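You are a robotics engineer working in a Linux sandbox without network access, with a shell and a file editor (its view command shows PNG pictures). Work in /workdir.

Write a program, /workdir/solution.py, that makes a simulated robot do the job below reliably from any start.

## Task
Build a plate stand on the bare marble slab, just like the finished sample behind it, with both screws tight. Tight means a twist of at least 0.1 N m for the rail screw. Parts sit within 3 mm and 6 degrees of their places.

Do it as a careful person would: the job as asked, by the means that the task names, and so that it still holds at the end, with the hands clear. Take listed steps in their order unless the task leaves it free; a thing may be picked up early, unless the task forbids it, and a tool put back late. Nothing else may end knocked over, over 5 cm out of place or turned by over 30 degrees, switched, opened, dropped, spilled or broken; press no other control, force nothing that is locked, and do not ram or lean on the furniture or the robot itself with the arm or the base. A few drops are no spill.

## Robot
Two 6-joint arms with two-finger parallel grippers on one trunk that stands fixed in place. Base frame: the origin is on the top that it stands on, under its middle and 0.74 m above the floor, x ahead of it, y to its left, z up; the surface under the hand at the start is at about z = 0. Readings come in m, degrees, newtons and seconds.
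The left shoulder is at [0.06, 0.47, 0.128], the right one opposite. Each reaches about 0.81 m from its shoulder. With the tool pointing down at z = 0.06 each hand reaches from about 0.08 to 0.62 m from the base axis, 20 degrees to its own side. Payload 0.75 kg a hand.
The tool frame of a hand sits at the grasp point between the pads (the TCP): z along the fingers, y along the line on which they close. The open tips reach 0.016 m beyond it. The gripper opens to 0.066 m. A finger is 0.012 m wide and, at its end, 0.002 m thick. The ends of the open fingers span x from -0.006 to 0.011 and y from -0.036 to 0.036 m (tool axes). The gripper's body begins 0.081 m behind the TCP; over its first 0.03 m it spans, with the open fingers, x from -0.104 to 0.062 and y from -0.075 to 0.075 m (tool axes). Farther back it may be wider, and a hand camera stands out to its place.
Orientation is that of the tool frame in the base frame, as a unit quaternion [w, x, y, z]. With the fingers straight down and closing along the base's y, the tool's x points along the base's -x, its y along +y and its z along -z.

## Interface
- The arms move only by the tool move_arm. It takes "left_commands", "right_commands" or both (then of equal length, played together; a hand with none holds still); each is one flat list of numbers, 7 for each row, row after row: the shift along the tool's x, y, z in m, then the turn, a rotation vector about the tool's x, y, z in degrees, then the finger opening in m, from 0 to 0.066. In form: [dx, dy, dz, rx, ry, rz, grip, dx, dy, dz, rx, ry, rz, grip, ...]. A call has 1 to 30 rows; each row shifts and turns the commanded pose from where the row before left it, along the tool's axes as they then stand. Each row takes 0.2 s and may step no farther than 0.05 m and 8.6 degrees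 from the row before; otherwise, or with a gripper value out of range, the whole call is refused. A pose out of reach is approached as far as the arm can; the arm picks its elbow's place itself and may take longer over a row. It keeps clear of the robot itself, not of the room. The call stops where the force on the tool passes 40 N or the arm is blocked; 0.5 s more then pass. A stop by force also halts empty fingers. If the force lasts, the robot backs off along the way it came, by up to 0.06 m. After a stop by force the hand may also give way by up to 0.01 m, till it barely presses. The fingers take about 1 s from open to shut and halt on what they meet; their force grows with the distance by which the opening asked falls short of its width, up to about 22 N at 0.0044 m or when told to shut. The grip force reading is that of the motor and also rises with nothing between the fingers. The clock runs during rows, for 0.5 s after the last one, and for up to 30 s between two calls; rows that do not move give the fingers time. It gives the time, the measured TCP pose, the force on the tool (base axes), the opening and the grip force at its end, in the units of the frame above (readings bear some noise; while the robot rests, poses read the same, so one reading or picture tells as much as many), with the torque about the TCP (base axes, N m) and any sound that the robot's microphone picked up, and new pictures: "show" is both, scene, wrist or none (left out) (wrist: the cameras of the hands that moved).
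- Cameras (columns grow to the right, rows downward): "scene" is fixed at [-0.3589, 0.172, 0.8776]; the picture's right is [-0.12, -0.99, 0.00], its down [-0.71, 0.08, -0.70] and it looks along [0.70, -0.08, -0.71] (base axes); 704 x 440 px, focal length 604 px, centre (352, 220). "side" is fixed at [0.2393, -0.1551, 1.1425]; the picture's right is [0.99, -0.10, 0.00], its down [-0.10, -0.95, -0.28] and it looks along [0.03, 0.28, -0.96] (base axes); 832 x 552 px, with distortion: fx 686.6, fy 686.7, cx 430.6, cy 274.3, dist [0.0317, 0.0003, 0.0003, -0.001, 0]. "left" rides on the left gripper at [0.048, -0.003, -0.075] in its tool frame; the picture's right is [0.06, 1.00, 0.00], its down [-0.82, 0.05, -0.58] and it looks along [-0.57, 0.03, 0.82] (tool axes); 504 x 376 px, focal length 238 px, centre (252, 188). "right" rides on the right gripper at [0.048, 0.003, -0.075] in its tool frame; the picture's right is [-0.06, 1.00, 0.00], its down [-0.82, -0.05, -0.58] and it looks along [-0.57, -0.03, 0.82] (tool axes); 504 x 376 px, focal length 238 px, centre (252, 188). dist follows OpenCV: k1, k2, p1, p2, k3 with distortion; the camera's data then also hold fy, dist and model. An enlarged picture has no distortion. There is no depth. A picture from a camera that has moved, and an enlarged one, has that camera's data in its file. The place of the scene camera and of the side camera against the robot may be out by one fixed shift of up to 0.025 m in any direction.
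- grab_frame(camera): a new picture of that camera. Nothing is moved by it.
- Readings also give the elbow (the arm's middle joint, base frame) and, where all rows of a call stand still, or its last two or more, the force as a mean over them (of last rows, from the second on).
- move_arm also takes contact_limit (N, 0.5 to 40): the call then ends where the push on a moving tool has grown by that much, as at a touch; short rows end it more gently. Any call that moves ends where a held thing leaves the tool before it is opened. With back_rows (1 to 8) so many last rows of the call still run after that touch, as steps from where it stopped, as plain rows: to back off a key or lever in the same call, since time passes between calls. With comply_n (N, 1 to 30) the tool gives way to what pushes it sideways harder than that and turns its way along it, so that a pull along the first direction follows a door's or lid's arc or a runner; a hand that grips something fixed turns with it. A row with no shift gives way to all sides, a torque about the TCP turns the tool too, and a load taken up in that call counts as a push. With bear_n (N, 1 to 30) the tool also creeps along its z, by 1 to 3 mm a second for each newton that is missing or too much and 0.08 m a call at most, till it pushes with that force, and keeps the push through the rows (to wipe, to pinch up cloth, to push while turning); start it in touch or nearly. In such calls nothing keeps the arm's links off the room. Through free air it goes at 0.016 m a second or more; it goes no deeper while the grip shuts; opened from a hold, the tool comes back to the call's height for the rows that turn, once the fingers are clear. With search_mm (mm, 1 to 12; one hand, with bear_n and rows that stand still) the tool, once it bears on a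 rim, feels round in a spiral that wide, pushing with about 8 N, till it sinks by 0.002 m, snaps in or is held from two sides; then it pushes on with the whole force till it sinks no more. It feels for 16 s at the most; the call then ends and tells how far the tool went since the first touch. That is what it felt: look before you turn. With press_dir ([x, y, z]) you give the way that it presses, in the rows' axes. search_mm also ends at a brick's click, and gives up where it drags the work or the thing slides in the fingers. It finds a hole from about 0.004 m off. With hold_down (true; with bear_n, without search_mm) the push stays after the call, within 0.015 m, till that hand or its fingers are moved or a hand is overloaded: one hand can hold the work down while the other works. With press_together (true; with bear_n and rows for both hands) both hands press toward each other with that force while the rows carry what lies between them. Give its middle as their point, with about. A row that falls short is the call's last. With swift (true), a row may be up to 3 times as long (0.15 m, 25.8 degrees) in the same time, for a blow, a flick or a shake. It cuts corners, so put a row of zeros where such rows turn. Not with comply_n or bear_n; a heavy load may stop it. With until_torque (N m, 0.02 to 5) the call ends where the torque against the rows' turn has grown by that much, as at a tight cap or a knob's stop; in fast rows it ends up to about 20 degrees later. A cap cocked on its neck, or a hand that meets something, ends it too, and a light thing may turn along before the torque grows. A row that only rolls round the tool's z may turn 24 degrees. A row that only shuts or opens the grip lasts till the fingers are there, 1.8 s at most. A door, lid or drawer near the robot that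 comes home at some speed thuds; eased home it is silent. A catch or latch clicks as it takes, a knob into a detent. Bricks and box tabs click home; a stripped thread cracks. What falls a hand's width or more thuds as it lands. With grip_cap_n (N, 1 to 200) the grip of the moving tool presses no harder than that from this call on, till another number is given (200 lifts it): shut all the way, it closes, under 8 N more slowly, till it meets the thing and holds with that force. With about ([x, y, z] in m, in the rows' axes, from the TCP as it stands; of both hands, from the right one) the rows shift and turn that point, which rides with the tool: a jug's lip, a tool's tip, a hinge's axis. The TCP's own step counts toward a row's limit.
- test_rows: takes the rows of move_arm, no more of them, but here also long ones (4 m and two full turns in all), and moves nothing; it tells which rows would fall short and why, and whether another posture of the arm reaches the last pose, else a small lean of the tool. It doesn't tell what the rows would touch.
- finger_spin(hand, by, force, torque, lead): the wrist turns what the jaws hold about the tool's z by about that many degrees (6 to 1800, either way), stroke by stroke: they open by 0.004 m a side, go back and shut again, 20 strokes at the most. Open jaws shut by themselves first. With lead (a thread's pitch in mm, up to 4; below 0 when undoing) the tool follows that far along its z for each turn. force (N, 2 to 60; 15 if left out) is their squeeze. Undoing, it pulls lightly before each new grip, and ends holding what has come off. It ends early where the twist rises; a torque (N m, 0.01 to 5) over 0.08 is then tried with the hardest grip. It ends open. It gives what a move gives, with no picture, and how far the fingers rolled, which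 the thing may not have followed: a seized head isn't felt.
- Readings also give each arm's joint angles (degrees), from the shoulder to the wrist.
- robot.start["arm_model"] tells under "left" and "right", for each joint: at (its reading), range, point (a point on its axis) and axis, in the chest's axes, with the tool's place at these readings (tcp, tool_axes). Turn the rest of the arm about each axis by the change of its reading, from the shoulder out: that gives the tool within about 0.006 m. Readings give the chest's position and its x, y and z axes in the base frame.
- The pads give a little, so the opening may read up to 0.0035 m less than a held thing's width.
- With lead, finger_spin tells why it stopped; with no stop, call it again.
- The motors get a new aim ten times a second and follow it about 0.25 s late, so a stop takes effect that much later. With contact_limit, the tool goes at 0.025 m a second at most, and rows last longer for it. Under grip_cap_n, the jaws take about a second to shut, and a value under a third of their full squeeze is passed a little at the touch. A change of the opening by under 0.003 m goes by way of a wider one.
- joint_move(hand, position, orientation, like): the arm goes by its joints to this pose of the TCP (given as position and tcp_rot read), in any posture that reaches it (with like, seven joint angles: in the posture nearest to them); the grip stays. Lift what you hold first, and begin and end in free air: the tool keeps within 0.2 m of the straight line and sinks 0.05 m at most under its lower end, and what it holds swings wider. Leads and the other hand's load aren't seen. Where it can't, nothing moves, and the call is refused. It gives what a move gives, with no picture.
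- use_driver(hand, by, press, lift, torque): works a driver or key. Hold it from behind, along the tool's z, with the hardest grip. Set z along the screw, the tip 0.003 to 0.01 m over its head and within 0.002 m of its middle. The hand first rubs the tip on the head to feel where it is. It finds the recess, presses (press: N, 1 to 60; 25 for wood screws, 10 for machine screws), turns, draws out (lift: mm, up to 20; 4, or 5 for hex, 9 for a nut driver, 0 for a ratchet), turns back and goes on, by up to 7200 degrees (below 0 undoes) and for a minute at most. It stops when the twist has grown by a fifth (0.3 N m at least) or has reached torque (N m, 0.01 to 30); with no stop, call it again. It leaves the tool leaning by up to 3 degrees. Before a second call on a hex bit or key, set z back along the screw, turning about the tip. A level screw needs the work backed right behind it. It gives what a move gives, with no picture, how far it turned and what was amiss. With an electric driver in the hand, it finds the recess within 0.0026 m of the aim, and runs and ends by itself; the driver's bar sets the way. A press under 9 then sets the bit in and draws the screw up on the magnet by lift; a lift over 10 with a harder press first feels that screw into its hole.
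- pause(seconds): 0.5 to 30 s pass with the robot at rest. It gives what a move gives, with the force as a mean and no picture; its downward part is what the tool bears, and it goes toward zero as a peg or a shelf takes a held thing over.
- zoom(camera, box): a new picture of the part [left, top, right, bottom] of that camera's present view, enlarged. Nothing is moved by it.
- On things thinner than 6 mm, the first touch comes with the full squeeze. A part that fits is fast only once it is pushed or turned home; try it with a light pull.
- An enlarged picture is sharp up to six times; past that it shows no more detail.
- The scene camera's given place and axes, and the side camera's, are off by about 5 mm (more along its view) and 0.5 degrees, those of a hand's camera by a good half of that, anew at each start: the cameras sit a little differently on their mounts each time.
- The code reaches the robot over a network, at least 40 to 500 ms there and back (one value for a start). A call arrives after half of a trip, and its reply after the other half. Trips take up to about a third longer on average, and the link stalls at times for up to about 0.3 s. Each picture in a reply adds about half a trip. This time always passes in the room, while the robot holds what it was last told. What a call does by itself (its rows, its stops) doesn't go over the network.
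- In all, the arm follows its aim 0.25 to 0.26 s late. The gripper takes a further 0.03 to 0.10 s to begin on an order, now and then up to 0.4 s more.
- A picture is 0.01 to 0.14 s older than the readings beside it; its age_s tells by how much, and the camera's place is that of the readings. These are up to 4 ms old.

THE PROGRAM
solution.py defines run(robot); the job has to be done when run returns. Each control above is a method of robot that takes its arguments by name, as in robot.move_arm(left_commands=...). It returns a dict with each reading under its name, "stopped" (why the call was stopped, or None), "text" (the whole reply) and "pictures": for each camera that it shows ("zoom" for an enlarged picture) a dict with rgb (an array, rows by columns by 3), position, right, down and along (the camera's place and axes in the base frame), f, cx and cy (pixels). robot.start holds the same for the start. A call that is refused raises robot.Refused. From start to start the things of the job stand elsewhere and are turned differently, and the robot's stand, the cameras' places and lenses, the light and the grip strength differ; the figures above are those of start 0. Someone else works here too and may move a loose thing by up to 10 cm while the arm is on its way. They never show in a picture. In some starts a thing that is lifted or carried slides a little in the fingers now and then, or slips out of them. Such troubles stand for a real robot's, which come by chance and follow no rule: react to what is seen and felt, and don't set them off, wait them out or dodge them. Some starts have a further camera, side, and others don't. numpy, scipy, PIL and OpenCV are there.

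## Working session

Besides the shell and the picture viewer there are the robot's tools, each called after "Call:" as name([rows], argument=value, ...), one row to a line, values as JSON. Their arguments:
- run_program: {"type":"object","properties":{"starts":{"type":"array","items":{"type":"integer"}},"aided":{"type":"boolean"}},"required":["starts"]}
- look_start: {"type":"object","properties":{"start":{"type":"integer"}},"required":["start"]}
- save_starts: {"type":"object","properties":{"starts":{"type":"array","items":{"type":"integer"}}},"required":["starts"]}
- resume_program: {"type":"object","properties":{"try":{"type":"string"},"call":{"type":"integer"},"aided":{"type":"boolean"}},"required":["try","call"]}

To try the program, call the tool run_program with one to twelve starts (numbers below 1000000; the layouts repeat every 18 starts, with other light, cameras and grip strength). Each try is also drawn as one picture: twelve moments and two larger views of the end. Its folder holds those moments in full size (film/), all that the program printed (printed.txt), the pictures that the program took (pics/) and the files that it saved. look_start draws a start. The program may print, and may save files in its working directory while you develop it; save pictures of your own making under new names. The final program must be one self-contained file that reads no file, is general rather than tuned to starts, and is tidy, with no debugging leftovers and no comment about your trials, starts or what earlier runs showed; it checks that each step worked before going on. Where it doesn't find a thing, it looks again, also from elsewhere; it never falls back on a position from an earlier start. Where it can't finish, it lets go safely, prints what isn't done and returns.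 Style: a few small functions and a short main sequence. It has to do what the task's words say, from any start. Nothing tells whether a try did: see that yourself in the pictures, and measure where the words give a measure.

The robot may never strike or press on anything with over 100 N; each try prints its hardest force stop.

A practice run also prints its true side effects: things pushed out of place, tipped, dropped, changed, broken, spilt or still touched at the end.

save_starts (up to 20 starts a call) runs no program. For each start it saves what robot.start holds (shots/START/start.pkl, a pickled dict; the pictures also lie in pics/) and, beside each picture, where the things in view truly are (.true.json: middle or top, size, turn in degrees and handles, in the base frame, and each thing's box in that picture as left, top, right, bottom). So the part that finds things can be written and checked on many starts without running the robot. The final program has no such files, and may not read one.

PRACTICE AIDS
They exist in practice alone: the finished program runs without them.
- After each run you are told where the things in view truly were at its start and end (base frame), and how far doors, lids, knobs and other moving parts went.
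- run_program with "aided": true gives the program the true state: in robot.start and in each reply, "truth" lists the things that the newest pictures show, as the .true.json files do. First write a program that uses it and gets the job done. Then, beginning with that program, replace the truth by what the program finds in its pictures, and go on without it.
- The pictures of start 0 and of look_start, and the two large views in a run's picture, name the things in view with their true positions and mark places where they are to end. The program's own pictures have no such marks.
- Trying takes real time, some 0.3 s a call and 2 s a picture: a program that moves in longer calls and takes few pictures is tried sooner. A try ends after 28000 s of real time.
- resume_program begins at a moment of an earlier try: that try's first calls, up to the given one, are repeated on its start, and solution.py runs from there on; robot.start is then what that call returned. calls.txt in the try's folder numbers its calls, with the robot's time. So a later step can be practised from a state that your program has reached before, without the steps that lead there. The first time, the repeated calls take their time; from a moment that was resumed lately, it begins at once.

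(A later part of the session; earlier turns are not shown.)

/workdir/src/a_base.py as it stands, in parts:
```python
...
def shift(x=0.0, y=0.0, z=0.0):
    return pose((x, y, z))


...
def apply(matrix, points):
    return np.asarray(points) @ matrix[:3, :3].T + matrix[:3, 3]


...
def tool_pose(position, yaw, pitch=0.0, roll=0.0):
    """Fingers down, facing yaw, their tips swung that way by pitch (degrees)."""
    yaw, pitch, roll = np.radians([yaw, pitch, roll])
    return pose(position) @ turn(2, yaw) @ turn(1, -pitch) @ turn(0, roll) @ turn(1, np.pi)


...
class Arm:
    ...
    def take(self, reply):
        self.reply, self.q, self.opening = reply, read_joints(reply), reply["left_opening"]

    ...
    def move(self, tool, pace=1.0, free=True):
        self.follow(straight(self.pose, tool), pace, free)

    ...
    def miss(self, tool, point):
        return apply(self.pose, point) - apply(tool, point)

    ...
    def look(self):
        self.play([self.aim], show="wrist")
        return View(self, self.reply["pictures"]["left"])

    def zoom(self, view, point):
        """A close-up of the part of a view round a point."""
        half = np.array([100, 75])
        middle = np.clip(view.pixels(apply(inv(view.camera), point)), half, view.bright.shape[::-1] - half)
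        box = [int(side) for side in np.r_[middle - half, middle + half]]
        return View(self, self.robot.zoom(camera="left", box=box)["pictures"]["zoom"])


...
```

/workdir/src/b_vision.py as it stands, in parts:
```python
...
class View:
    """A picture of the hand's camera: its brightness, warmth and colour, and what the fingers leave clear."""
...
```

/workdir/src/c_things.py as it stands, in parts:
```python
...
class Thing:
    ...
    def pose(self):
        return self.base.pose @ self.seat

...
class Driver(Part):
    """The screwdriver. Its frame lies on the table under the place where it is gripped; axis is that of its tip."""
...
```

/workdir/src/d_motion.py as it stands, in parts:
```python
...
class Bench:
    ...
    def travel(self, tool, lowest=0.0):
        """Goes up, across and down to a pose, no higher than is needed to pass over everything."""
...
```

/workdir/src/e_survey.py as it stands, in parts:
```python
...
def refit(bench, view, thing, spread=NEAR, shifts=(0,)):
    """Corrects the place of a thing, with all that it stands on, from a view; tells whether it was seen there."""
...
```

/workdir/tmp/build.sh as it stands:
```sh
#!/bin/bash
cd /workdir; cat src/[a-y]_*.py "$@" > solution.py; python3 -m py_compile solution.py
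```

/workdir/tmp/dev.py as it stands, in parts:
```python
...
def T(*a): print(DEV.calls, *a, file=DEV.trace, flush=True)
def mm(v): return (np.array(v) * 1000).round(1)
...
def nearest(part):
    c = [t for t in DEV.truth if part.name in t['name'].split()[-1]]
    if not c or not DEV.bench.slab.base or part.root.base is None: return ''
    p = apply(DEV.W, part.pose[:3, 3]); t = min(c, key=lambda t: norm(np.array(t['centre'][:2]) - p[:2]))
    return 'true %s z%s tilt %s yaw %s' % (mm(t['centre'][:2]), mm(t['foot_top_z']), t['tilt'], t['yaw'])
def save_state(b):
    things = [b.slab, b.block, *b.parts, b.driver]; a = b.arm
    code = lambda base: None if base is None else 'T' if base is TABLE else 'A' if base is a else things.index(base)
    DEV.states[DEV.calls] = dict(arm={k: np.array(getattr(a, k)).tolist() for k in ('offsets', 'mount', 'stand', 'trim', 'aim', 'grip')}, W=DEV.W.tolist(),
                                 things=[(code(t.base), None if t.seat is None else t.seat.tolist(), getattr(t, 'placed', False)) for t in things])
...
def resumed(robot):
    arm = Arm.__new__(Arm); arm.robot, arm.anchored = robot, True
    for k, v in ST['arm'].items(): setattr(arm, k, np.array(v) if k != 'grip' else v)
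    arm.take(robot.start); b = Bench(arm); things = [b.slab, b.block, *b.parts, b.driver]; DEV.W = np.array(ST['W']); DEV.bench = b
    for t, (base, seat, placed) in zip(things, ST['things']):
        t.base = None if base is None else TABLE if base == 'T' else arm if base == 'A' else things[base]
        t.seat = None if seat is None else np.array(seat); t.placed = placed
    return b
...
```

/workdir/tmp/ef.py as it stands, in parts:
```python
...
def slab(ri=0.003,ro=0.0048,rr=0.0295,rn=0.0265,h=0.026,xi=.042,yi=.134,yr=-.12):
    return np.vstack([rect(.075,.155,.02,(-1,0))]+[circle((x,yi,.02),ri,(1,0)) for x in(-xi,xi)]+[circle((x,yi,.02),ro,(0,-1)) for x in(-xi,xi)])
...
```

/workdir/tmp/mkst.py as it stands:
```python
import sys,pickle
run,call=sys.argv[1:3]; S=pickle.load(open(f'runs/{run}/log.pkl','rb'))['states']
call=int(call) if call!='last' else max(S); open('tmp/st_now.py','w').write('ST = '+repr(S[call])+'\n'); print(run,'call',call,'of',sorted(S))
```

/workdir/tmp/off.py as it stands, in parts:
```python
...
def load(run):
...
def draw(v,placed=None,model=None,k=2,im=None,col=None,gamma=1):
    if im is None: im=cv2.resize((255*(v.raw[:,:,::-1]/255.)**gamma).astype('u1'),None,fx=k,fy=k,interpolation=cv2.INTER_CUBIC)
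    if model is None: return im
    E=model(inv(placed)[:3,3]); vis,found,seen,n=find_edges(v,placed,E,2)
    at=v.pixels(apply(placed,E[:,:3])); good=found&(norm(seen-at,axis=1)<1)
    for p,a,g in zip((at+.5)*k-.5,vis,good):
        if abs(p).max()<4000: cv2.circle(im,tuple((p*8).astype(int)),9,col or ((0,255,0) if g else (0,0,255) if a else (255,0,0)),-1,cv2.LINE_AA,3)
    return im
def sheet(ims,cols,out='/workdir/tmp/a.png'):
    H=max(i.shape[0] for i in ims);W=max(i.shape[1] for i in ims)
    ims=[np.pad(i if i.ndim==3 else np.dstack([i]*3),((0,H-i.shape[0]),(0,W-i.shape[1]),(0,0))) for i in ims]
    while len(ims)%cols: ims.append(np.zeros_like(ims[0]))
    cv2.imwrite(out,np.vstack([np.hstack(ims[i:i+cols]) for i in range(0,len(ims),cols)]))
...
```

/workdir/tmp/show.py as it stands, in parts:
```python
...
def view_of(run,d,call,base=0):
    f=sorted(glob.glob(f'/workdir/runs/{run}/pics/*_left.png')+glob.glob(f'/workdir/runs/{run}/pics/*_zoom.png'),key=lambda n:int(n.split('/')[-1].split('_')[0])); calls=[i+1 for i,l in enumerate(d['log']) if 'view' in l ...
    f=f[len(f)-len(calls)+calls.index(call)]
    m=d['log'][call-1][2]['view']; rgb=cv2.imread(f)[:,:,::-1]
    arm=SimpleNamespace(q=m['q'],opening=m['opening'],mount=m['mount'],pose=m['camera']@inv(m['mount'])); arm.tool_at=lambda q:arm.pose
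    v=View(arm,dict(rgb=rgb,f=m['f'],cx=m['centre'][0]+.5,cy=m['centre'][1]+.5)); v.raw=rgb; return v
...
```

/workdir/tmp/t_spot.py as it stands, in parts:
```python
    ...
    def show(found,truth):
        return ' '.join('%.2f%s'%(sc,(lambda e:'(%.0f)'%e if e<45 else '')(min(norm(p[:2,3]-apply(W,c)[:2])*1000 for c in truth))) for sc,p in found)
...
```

Call:
resume_program(try="026_start7", call=233)

```text
start 7: the program ran to its end; ended at 371 s after 28 calls; force stops 0; side effects: dr driver is still touched; picture: runs/028_start7/film.png
truly, at the start (base frame, m): beech rail middle [0.524, 0.302, 0.01], turned 107.0 degrees; short peg middle [0.266, 0.426, 0.039], turned 88.0 degrees; short peg middle [0.265, 0.39, 0.039], turned 88.0 degrees; short peg middle [0.263, 0.354, 0.039], turned 88.0 degrees; short peg middle [0.262, 0.318, 0.039], turned 88.0 degrees; short peg middle [0.26, 0.282, 0.039], turned 88.0 degrees; beech rail middle [0.404, 0.311, 0.01], turned -83.0 degrees; long peg middle [0.314, 0.424, 0.059], turned 88.0 degrees; long peg middle [0.313, 0.388, 0.059], turned 88.0 degrees; long peg middle [0.311, 0.353, 0.059], turned 88.0 degrees; long peg middle [0.31, 0.317, 0.059], turned 88.0 degrees; long peg middle [0.308, 0.281, 0.059], turned 88.0 degrees; cutlery beaker middle [0.545, 0.123, 0.043], turned 69.0 degrees; rail screw middle [0.259, 0.243, 0.022], turned 88.0 degrees; rail screw middle [0.307, 0.241, 0.022], turned 88.0 degrees; bare marble slab middle [0.35, 0.0, 0.016], turned -90.0 degrees
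truly, at the end (base frame, m): beech rail middle [0.393, 0.03, 0.028], turned 90.0 degrees; short peg middle [0.266, 0.428, 0.039], turned 87.0 degrees; short peg middle [0.264, 0.392, 0.039], turned 87.0 degrees; short peg middle [0.262, 0.356, 0.039], turned 87.0 degrees; short peg middle [0.261, 0.32, 0.039], turned 87.0 degrees; short peg middle [0.259, 0.284, 0.039], turned 87.0 degrees; beech rail middle [0.308, 0.03, 0.028], turned -90.0 degrees; long peg middle [0.314, 0.425, 0.059], turned 87.0 degrees; long peg middle [0.312, 0.389, 0.059], turned 87.0 degrees; long peg middle [0.31, 0.353, 0.059], turned 87.0 degrees; long peg middle [0.309, 0.317, 0.059], turned 87.0 degrees; long peg middle [0.307, 0.281, 0.059], turned 87.0 degrees; cutlery beaker middle [0.35, -0.122, 0.061], turned 39.0 degrees; rail screw middle [0.308, 0.134, 0.032], turned 45.0 degrees; rail screw middle [0.392, 0.134, 0.032], turned -90.0 degrees; cross screwdriver middle [0.363, 0.096, 0.128], turned -7.0 degrees
 | 28 calls 51 s
```

```bash
cd /workdir; r=$(ls -d runs/028*); grep -v '! zoom' $r/trace.txt | cut -c1-200 | head -50
```

```text
5 driver [488.5 -85.8   0.    0.    0.   -1.4] 0.75
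6    grip [0] spin 10 q [ 45.9  61.   38.6  31.1  48.6 -49.7]
9    refit screwdriver True 152 0.64 [-0.7  0.6  0.  -0.  -0.   0.3]
11    refit screwdriver True 107 0.53 [ 0.1  1.3  0.8 -0.   0.  -0. ]
16    holding op 34.3 29.2
16    gripped tip [-108.8   -0.   122.9] lean 44.5 at z=5: [7.1 0.  5. ] op 34.3 F [1.2, -1.8, -5.7]
17    in hand False 26 0.19 [ 0. -0. -0.  0.  0.  0.] [14.9  0.  18.2] 
17    lifted tip [-108.8   -0.   122.9] lean 44.5 at z=5: [7.1 0.  5. ] op 34.3 F [1.7, -2.0, -6.1]
19    in hand False 20 0.28 [ 0. -0. -0.  0.  0.  0.] [14.9  0.  18.2] 
19    carried tip [-108.8   -0.   122.9] lean 44.5 at z=5: [7.1 0.  5. ] op 34.1 F [6.2, -9.7, 0.6]
20    ! grab_frame taken F None
25    expected tip [  0.   -0.  170.2] lean 2.5 at z=5: [7.1 0.  5. ] op 33.2 F [8.2, -11.1, 3.1]
26    in hand False 27 0.27 [ 0.  0. -0. -0. -0. -0.] [21.8  0.   9.6] 
26    swung tip [  0.   -0.  170.2] lean 2.5 at z=5: [7.1 0.  5. ] op 33.2 F [8.5, -10.7, 2.1]
27    in hand False 17 0.24 [ 0.  0. -0. -0. -0. -0.] [21.8  0.   9.6] 
27    zoom tip [  0.   -0.  170.2] lean 2.5 at z=5: [7.1 0.  5. ] op 33.2 F [8.5, -10.7, 2.1]
28    ! grab_frame taken F None
```

```bash
cd /workdir; ls runs/028_start7/pics | grep png; python3 - <<'E'
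import cv2,glob,numpy as np
f=sorted(glob.glob('runs/028_start7/pics/*.png')); ims=[cv2.imread(x) for x in f[-7:]]
ims=[cv2.resize(i,(504,int(i.shape[0]*504/i.shape[1]))) if i.shape[1]==504 else i[40:416,100:604] for i in ims]
exec(open('/workdir/tmp/show.py').read().split("if __name__")[0]); sheet(ims,4)
E
```

```text
274_left.png
277_left.png
281_left.png
283_left.png
290_left.png
292_left.png
293_scene.png
299_left.png
300_zoom.png
301_scene.png
```

View /workdir/tmp/a.png

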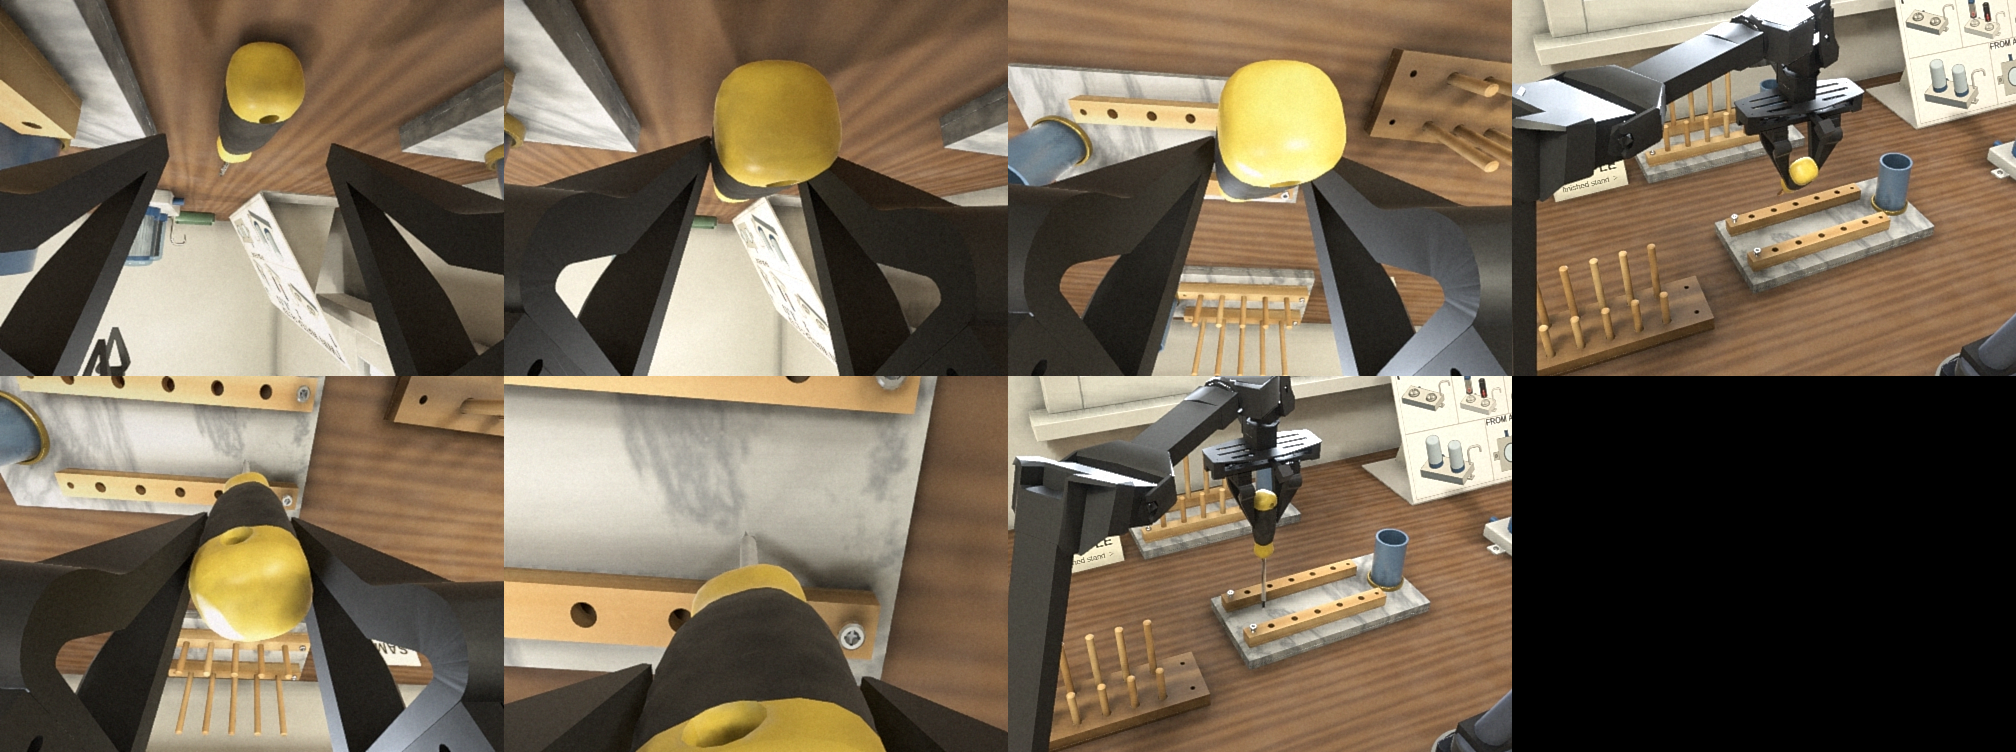

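```bash
cd /workdir; cat > tmp/t_drv3.py <<'E'
import sys; sys.argv=['x']
exec(open('/workdir/tmp/show.py').read().split("if __name__")[0])
run='028_start7'; d=pickle.load(open(f'runs/{run}/log.pkl','rb')); D=Driver(None,None); seat=np.array(d['states'][28]['things'][-1][1]); ims=[]
for c in (26,27):
    v=view_of(run,d,c); ims.append(draw(v,inv(v.arm.mount)@seat,D.edges,k=2))
sheet(ims,2)
E
python3 tmp/t_drv3.py
```

```text
(no output)
```

View /workdir/tmp/a.png

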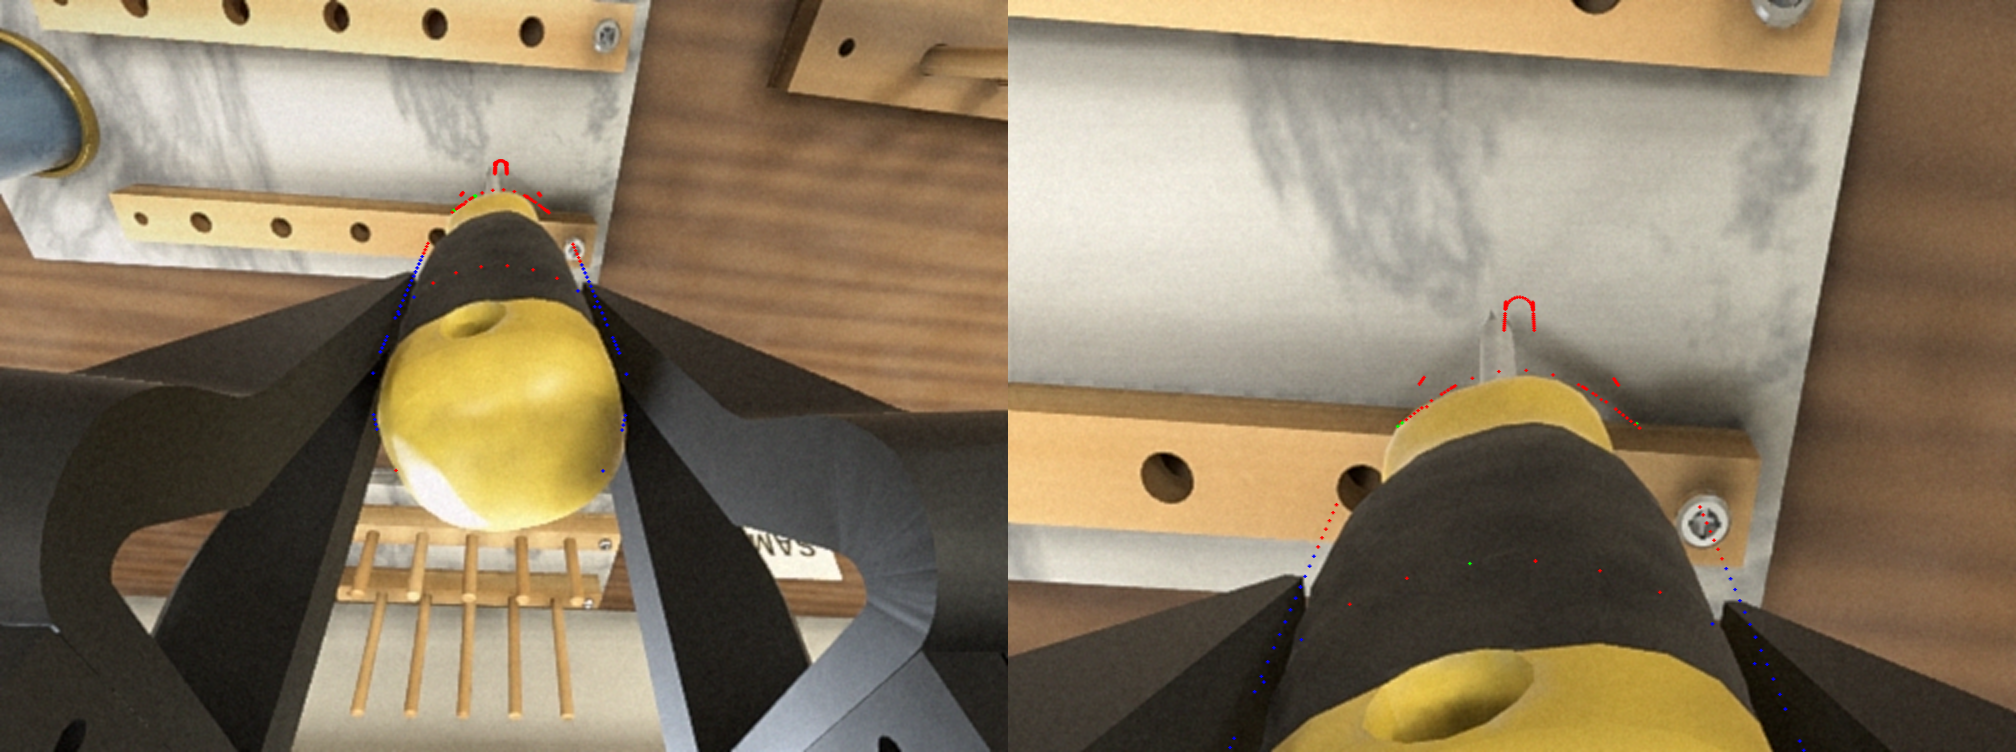

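```bash
cd /workdir; tail -2 runs/028_start7/calls.txt; python3 tmp/mkst.py 028_start7 last; python3 - <<'E'
exec(open('/workdir/tmp/show.py').read().split("if __name__")[0])
d=pickle.load(open('runs/028_start7/log.pkl','rb')); m=d['log'][26][2]['view']; M=m['mount']; r=M[:3,:3]@np.r_[(np.array([242,157.5])-m['centre'])/m['f'],1]
print((M[:3,3]+r*(0.170-M[2,3])/r[2])*1000, M[:3,3])
E
cat > tmp/e9.py <<'E'
def experiment(robot):
    b = resumed(robot); arm, driver = b.arm, b.driver; S = b.slab.pose
    tip = np.array([-0.0027, -0.0055, 0.170]); screw = b.screws[0]
    arm.move(shift(z=0.04) @ arm.pose, 0.5)
    # over bare table
    b.travel(S @ tool_pose((0.12, 0.13, 0.2), -45)); v = arm.look(); arm.zoom(v, apply(arm.pose, tip))
    def over(h): return tool_pose(apply(screw.support.pose @ screw.home, (0, 0, 0.032 + h)), -45) @ pose(-tip)
    b.travel(over(0.03)); v = arm.look(); refit(b, v, screw.support); arm.zoom(v, apply(arm.pose, tip))
    arm.move(over(0.006), 0.3); v = arm.look(); arm.zoom(v, apply(arm.pose, tip)); T('miss', mm(arm.miss(over(0.006), tip)), arm.reply['left_ft_force'], nearest(screw))
    save_state(b)
    for k in range(2):
        r = robot.use_driver(hand='left', by=3000, press=10, lift=4, torque=0.15); arm.take(r); T('clock', r['clock'], 'miss', mm(arm.miss(over(0), tip)), 'q', np.degrees(arm.q), 'op', r['left_opening'], r['left_wrist_torque'], r['stopped']); print(r['text'][-600:])
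        r = robot.grab_frame(camera='left'); v = View(arm, r['pictures']['left']); T(nearest(screw)); arm.zoom(v, apply(arm.pose, tip)); robot.grab_frame(camera='scene')
E
tmp/build.sh tmp/dev.py tmp/st_now.py tmp/e9.py
```

```text
260 370.5 s zoom
261 370.9 s grab_frame
028_start7 call 28 of [28]
[ -3.21  -4.85 170.  ] [ 0.05 -0.   -0.07]
```

```bash
cd /workdir; sed -i 's/\[-0.0027, -0.0055, 0.170\]/[-0.0032, -0.0049, 0.170]/' tmp/e9.py; tmp/build.sh tmp/dev.py tmp/st_now.py tmp/e9.py
```

```text
(no output)
```

Call:
resume_program(try="028_start7", call=261, aided=true)

```text
start 7: the program ran to its end; ended at 429 s after 18 calls; force stops 0; side effects: dr driver is still touched; picture: runs/029_start7/film.png
truly, at the start (base frame, m): beech rail middle [0.524, 0.302, 0.01], turned 107.0 degrees; short peg middle [0.266, 0.426, 0.039], turned 88.0 degrees; short peg middle [0.265, 0.39, 0.039], turned 88.0 degrees; short peg middle [0.263, 0.354, 0.039], turned 88.0 degrees; short peg middle [0.262, 0.318, 0.039], turned 88.0 degrees; short peg middle [0.26, 0.282, 0.039], turned 88.0 degrees; beech rail middle [0.404, 0.311, 0.01], turned -83.0 degrees; long peg middle [0.314, 0.424, 0.059], turned 88.0 degrees; long peg middle [0.313, 0.388, 0.059], turned 88.0 degrees; long peg middle [0.311, 0.353, 0.059], turned 88.0 degrees; long peg middle [0.31, 0.317, 0.059], turned 88.0 degrees; long peg middle [0.308, 0.281, 0.059], turned 88.0 degrees; cutlery beaker middle [0.545, 0.123, 0.043], turned 69.0 degrees; rail screw middle [0.259, 0.243, 0.022], turned 88.0 degrees; rail screw middle [0.307, 0.241, 0.022], turned 88.0 degrees; bare marble slab middle [0.35, 0.0, 0.016], turned -90.0 degrees
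truly, at the end (base frame, m): beech rail middle [0.393, 0.03, 0.028], turned 90.0 degrees; short peg middle [0.266, 0.428, 0.039], turned 87.0 degrees; short peg middle [0.264, 0.392, 0.039], turned 87.0 degrees; short peg middle [0.262, 0.356, 0.039], turned 87.0 degrees; short peg middle [0.261, 0.32, 0.039], turned 87.0 degrees; short peg middle [0.259, 0.284, 0.039], turned 87.0 degrees; beech rail middle [0.308, 0.03, 0.028], turned -90.0 degrees; long peg middle [0.314, 0.425, 0.059], turned 87.0 degrees; long peg middle [0.312, 0.389, 0.059], turned 87.0 degrees; long peg middle [0.31, 0.353, 0.059], turned 87.0 degrees; long peg middle [0.309, 0.317, 0.059], turned 87.0 degrees; long peg middle [0.307, 0.281, 0.059], turned 87.0 degrees; cutlery beaker middle [0.35, -0.122, 0.061], turned 39.0 degrees; rail screw middle [0.308, 0.134, 0.032], turned 45.0 degrees; rail screw middle [0.392, 0.134, 0.032], turned -89.0 degrees; cross screwdriver middle [0.423, 0.118, 0.113], turned -50.0 degrees
]
left_opening: 0.0332
left_gripper_force: 29.0
left_joint angles: [54.0, -0.9, 0.0, 104.8, -25.6, 49.3, 21.8]
left_elbow: [0.0922, 0.426, 0.4291]
right_position: [0.3296, -0.4499, 0.2566]
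right_tcp_rot: [-0.008, 0.0, 1.0, -0.001]
right_ft_force: [0.7, 0.4, -0.1]
right_wrist_torque: [-0.06, 0.02, 0.01]
right_opening: 0.066
right_gripper_force: 0.0
right_joint angles: [4.3, -16.0, 0.0, 101.5, 0.0, 95.4, 4.3]
right_elbow: [0.034, -0.4719, 0.433]
chest position: [0.0002, 0.0, 0.1281]
chest axes: [[1.0, 0.0, 0.0], [0.0, 1.0, 0.0], [0.0, 0.0, 1.0]]
turned: 0.0
stopped: the bit has slid off the head
3]
left_opening: 0.0332
left_gripper_force: 28.4
left_joint angles: [40.5, -3.4, 0.0, 125.8, 54.7, 9.9, -64.7]
left_elbow: [0.0921, 0.4429, 0.431]
right_position: [0.3296, -0.4499, 0.2566]
right_tcp_rot: [-0.008, 0.0, 1.0, -0.001]
right_ft_force: [0.0, -0.1, -0.2]
right_wrist_torque: [0.0, 0.03, -0.04]
right_opening: 0.066
right_gripper_force: 0.0
right_joint angles: [4.3, -16.0, 0.0, 101.5, 0.0, 95.4, 4.3]
right_elbow: [0.034, -0.4719, 0.433]
chest position: [0.0002, 0.0, 0.1281]
chest axes: [[1.0, 0.0, 0.0], [0.0, 1.0, 0.0], [0.0, 0.0, 1.0]]
turned: 0.0
stopped: the bit has slid off the head
 | 18 calls 61 s
```

```bash
cd /workdir; r=$(ls -d runs/029*); grep -v '! zoom' $r/trace.txt | cut -c1-360 | head -50; cat > tmp/last.py <<'E'
import cv2,glob,sys,numpy as np
run=glob.glob('/workdir/runs/'+sys.argv[1]+'*')[0]; f=sorted(glob.glob(run+'/pics/*.png'),key=lambda n:int(n.split('/')[-1].split('_')[0]))
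pick=[int(a) for a in sys.argv[3:]] or range(len(f)); print(len(f),[f[k].split('/')[-1] for k in pick]); ims=[cv2.imread(f[k]) for k in pick]
ims=[i if i.shape[1]==504 else i[30:406,100:604] for i in ims]; cols=int(sys.argv[2])
exec(open('/workdir/tmp/show.py').read().split("if __name__")[0]); sheet(ims,cols)
E
python3 tmp/last.py 029 4
```

```text
6    refit rail True 71 0.87 [ 0.  -0.   0.1 -0.   0.  -0.3]
10 miss [-1.  -0.7 -0.1] [9.8, -10.0, 3.4] true [392. 134.] z[16. 48.] tilt 0 yaw -90.0
11    ! use_driver turned: 0.0 / stopped: the bit has slid off the head F [-0.3, 1.8, -5.0]
11 clock 404.1 miss [ 64.4 -26.4   8.2] q [ 54.   -0.9 104.8 -25.6  49.3  21.8] op 0.0332 [-0.12, -0.1, -0.12] the bit has slid off the head
12    ! grab_frame taken F None
12 true [392. 134.] z[16. 48.] tilt 0 yaw -89.0
14    ! grab_frame taken F None
15    ! use_driver turned: 0.0 / stopped: the bit has slid off the head F [2.3, -1.4, -2.8]
15 clock 427.9 miss [ 79.4 -80.7   4.3] q [ 40.5  -3.5 125.8  54.7   9.9 -64.7] op 0.0332 [-0.01, 0.12, -0.03] the bit has slid off the head
16    ! grab_frame taken F None
16 true [392. 134.] z[16. 48.] tilt 0 yaw -89.0
18    ! grab_frame taken F None
13 ['303_scene.png', '306_left.png', '307_zoom.png', '309_left.png', '310_zoom.png', '312_left.png', '313_zoom.png', '316_left.png', '317_zoom.png', '318_scene.png', '321_left.png', '322_zoom.png', '323_scene.png']
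```

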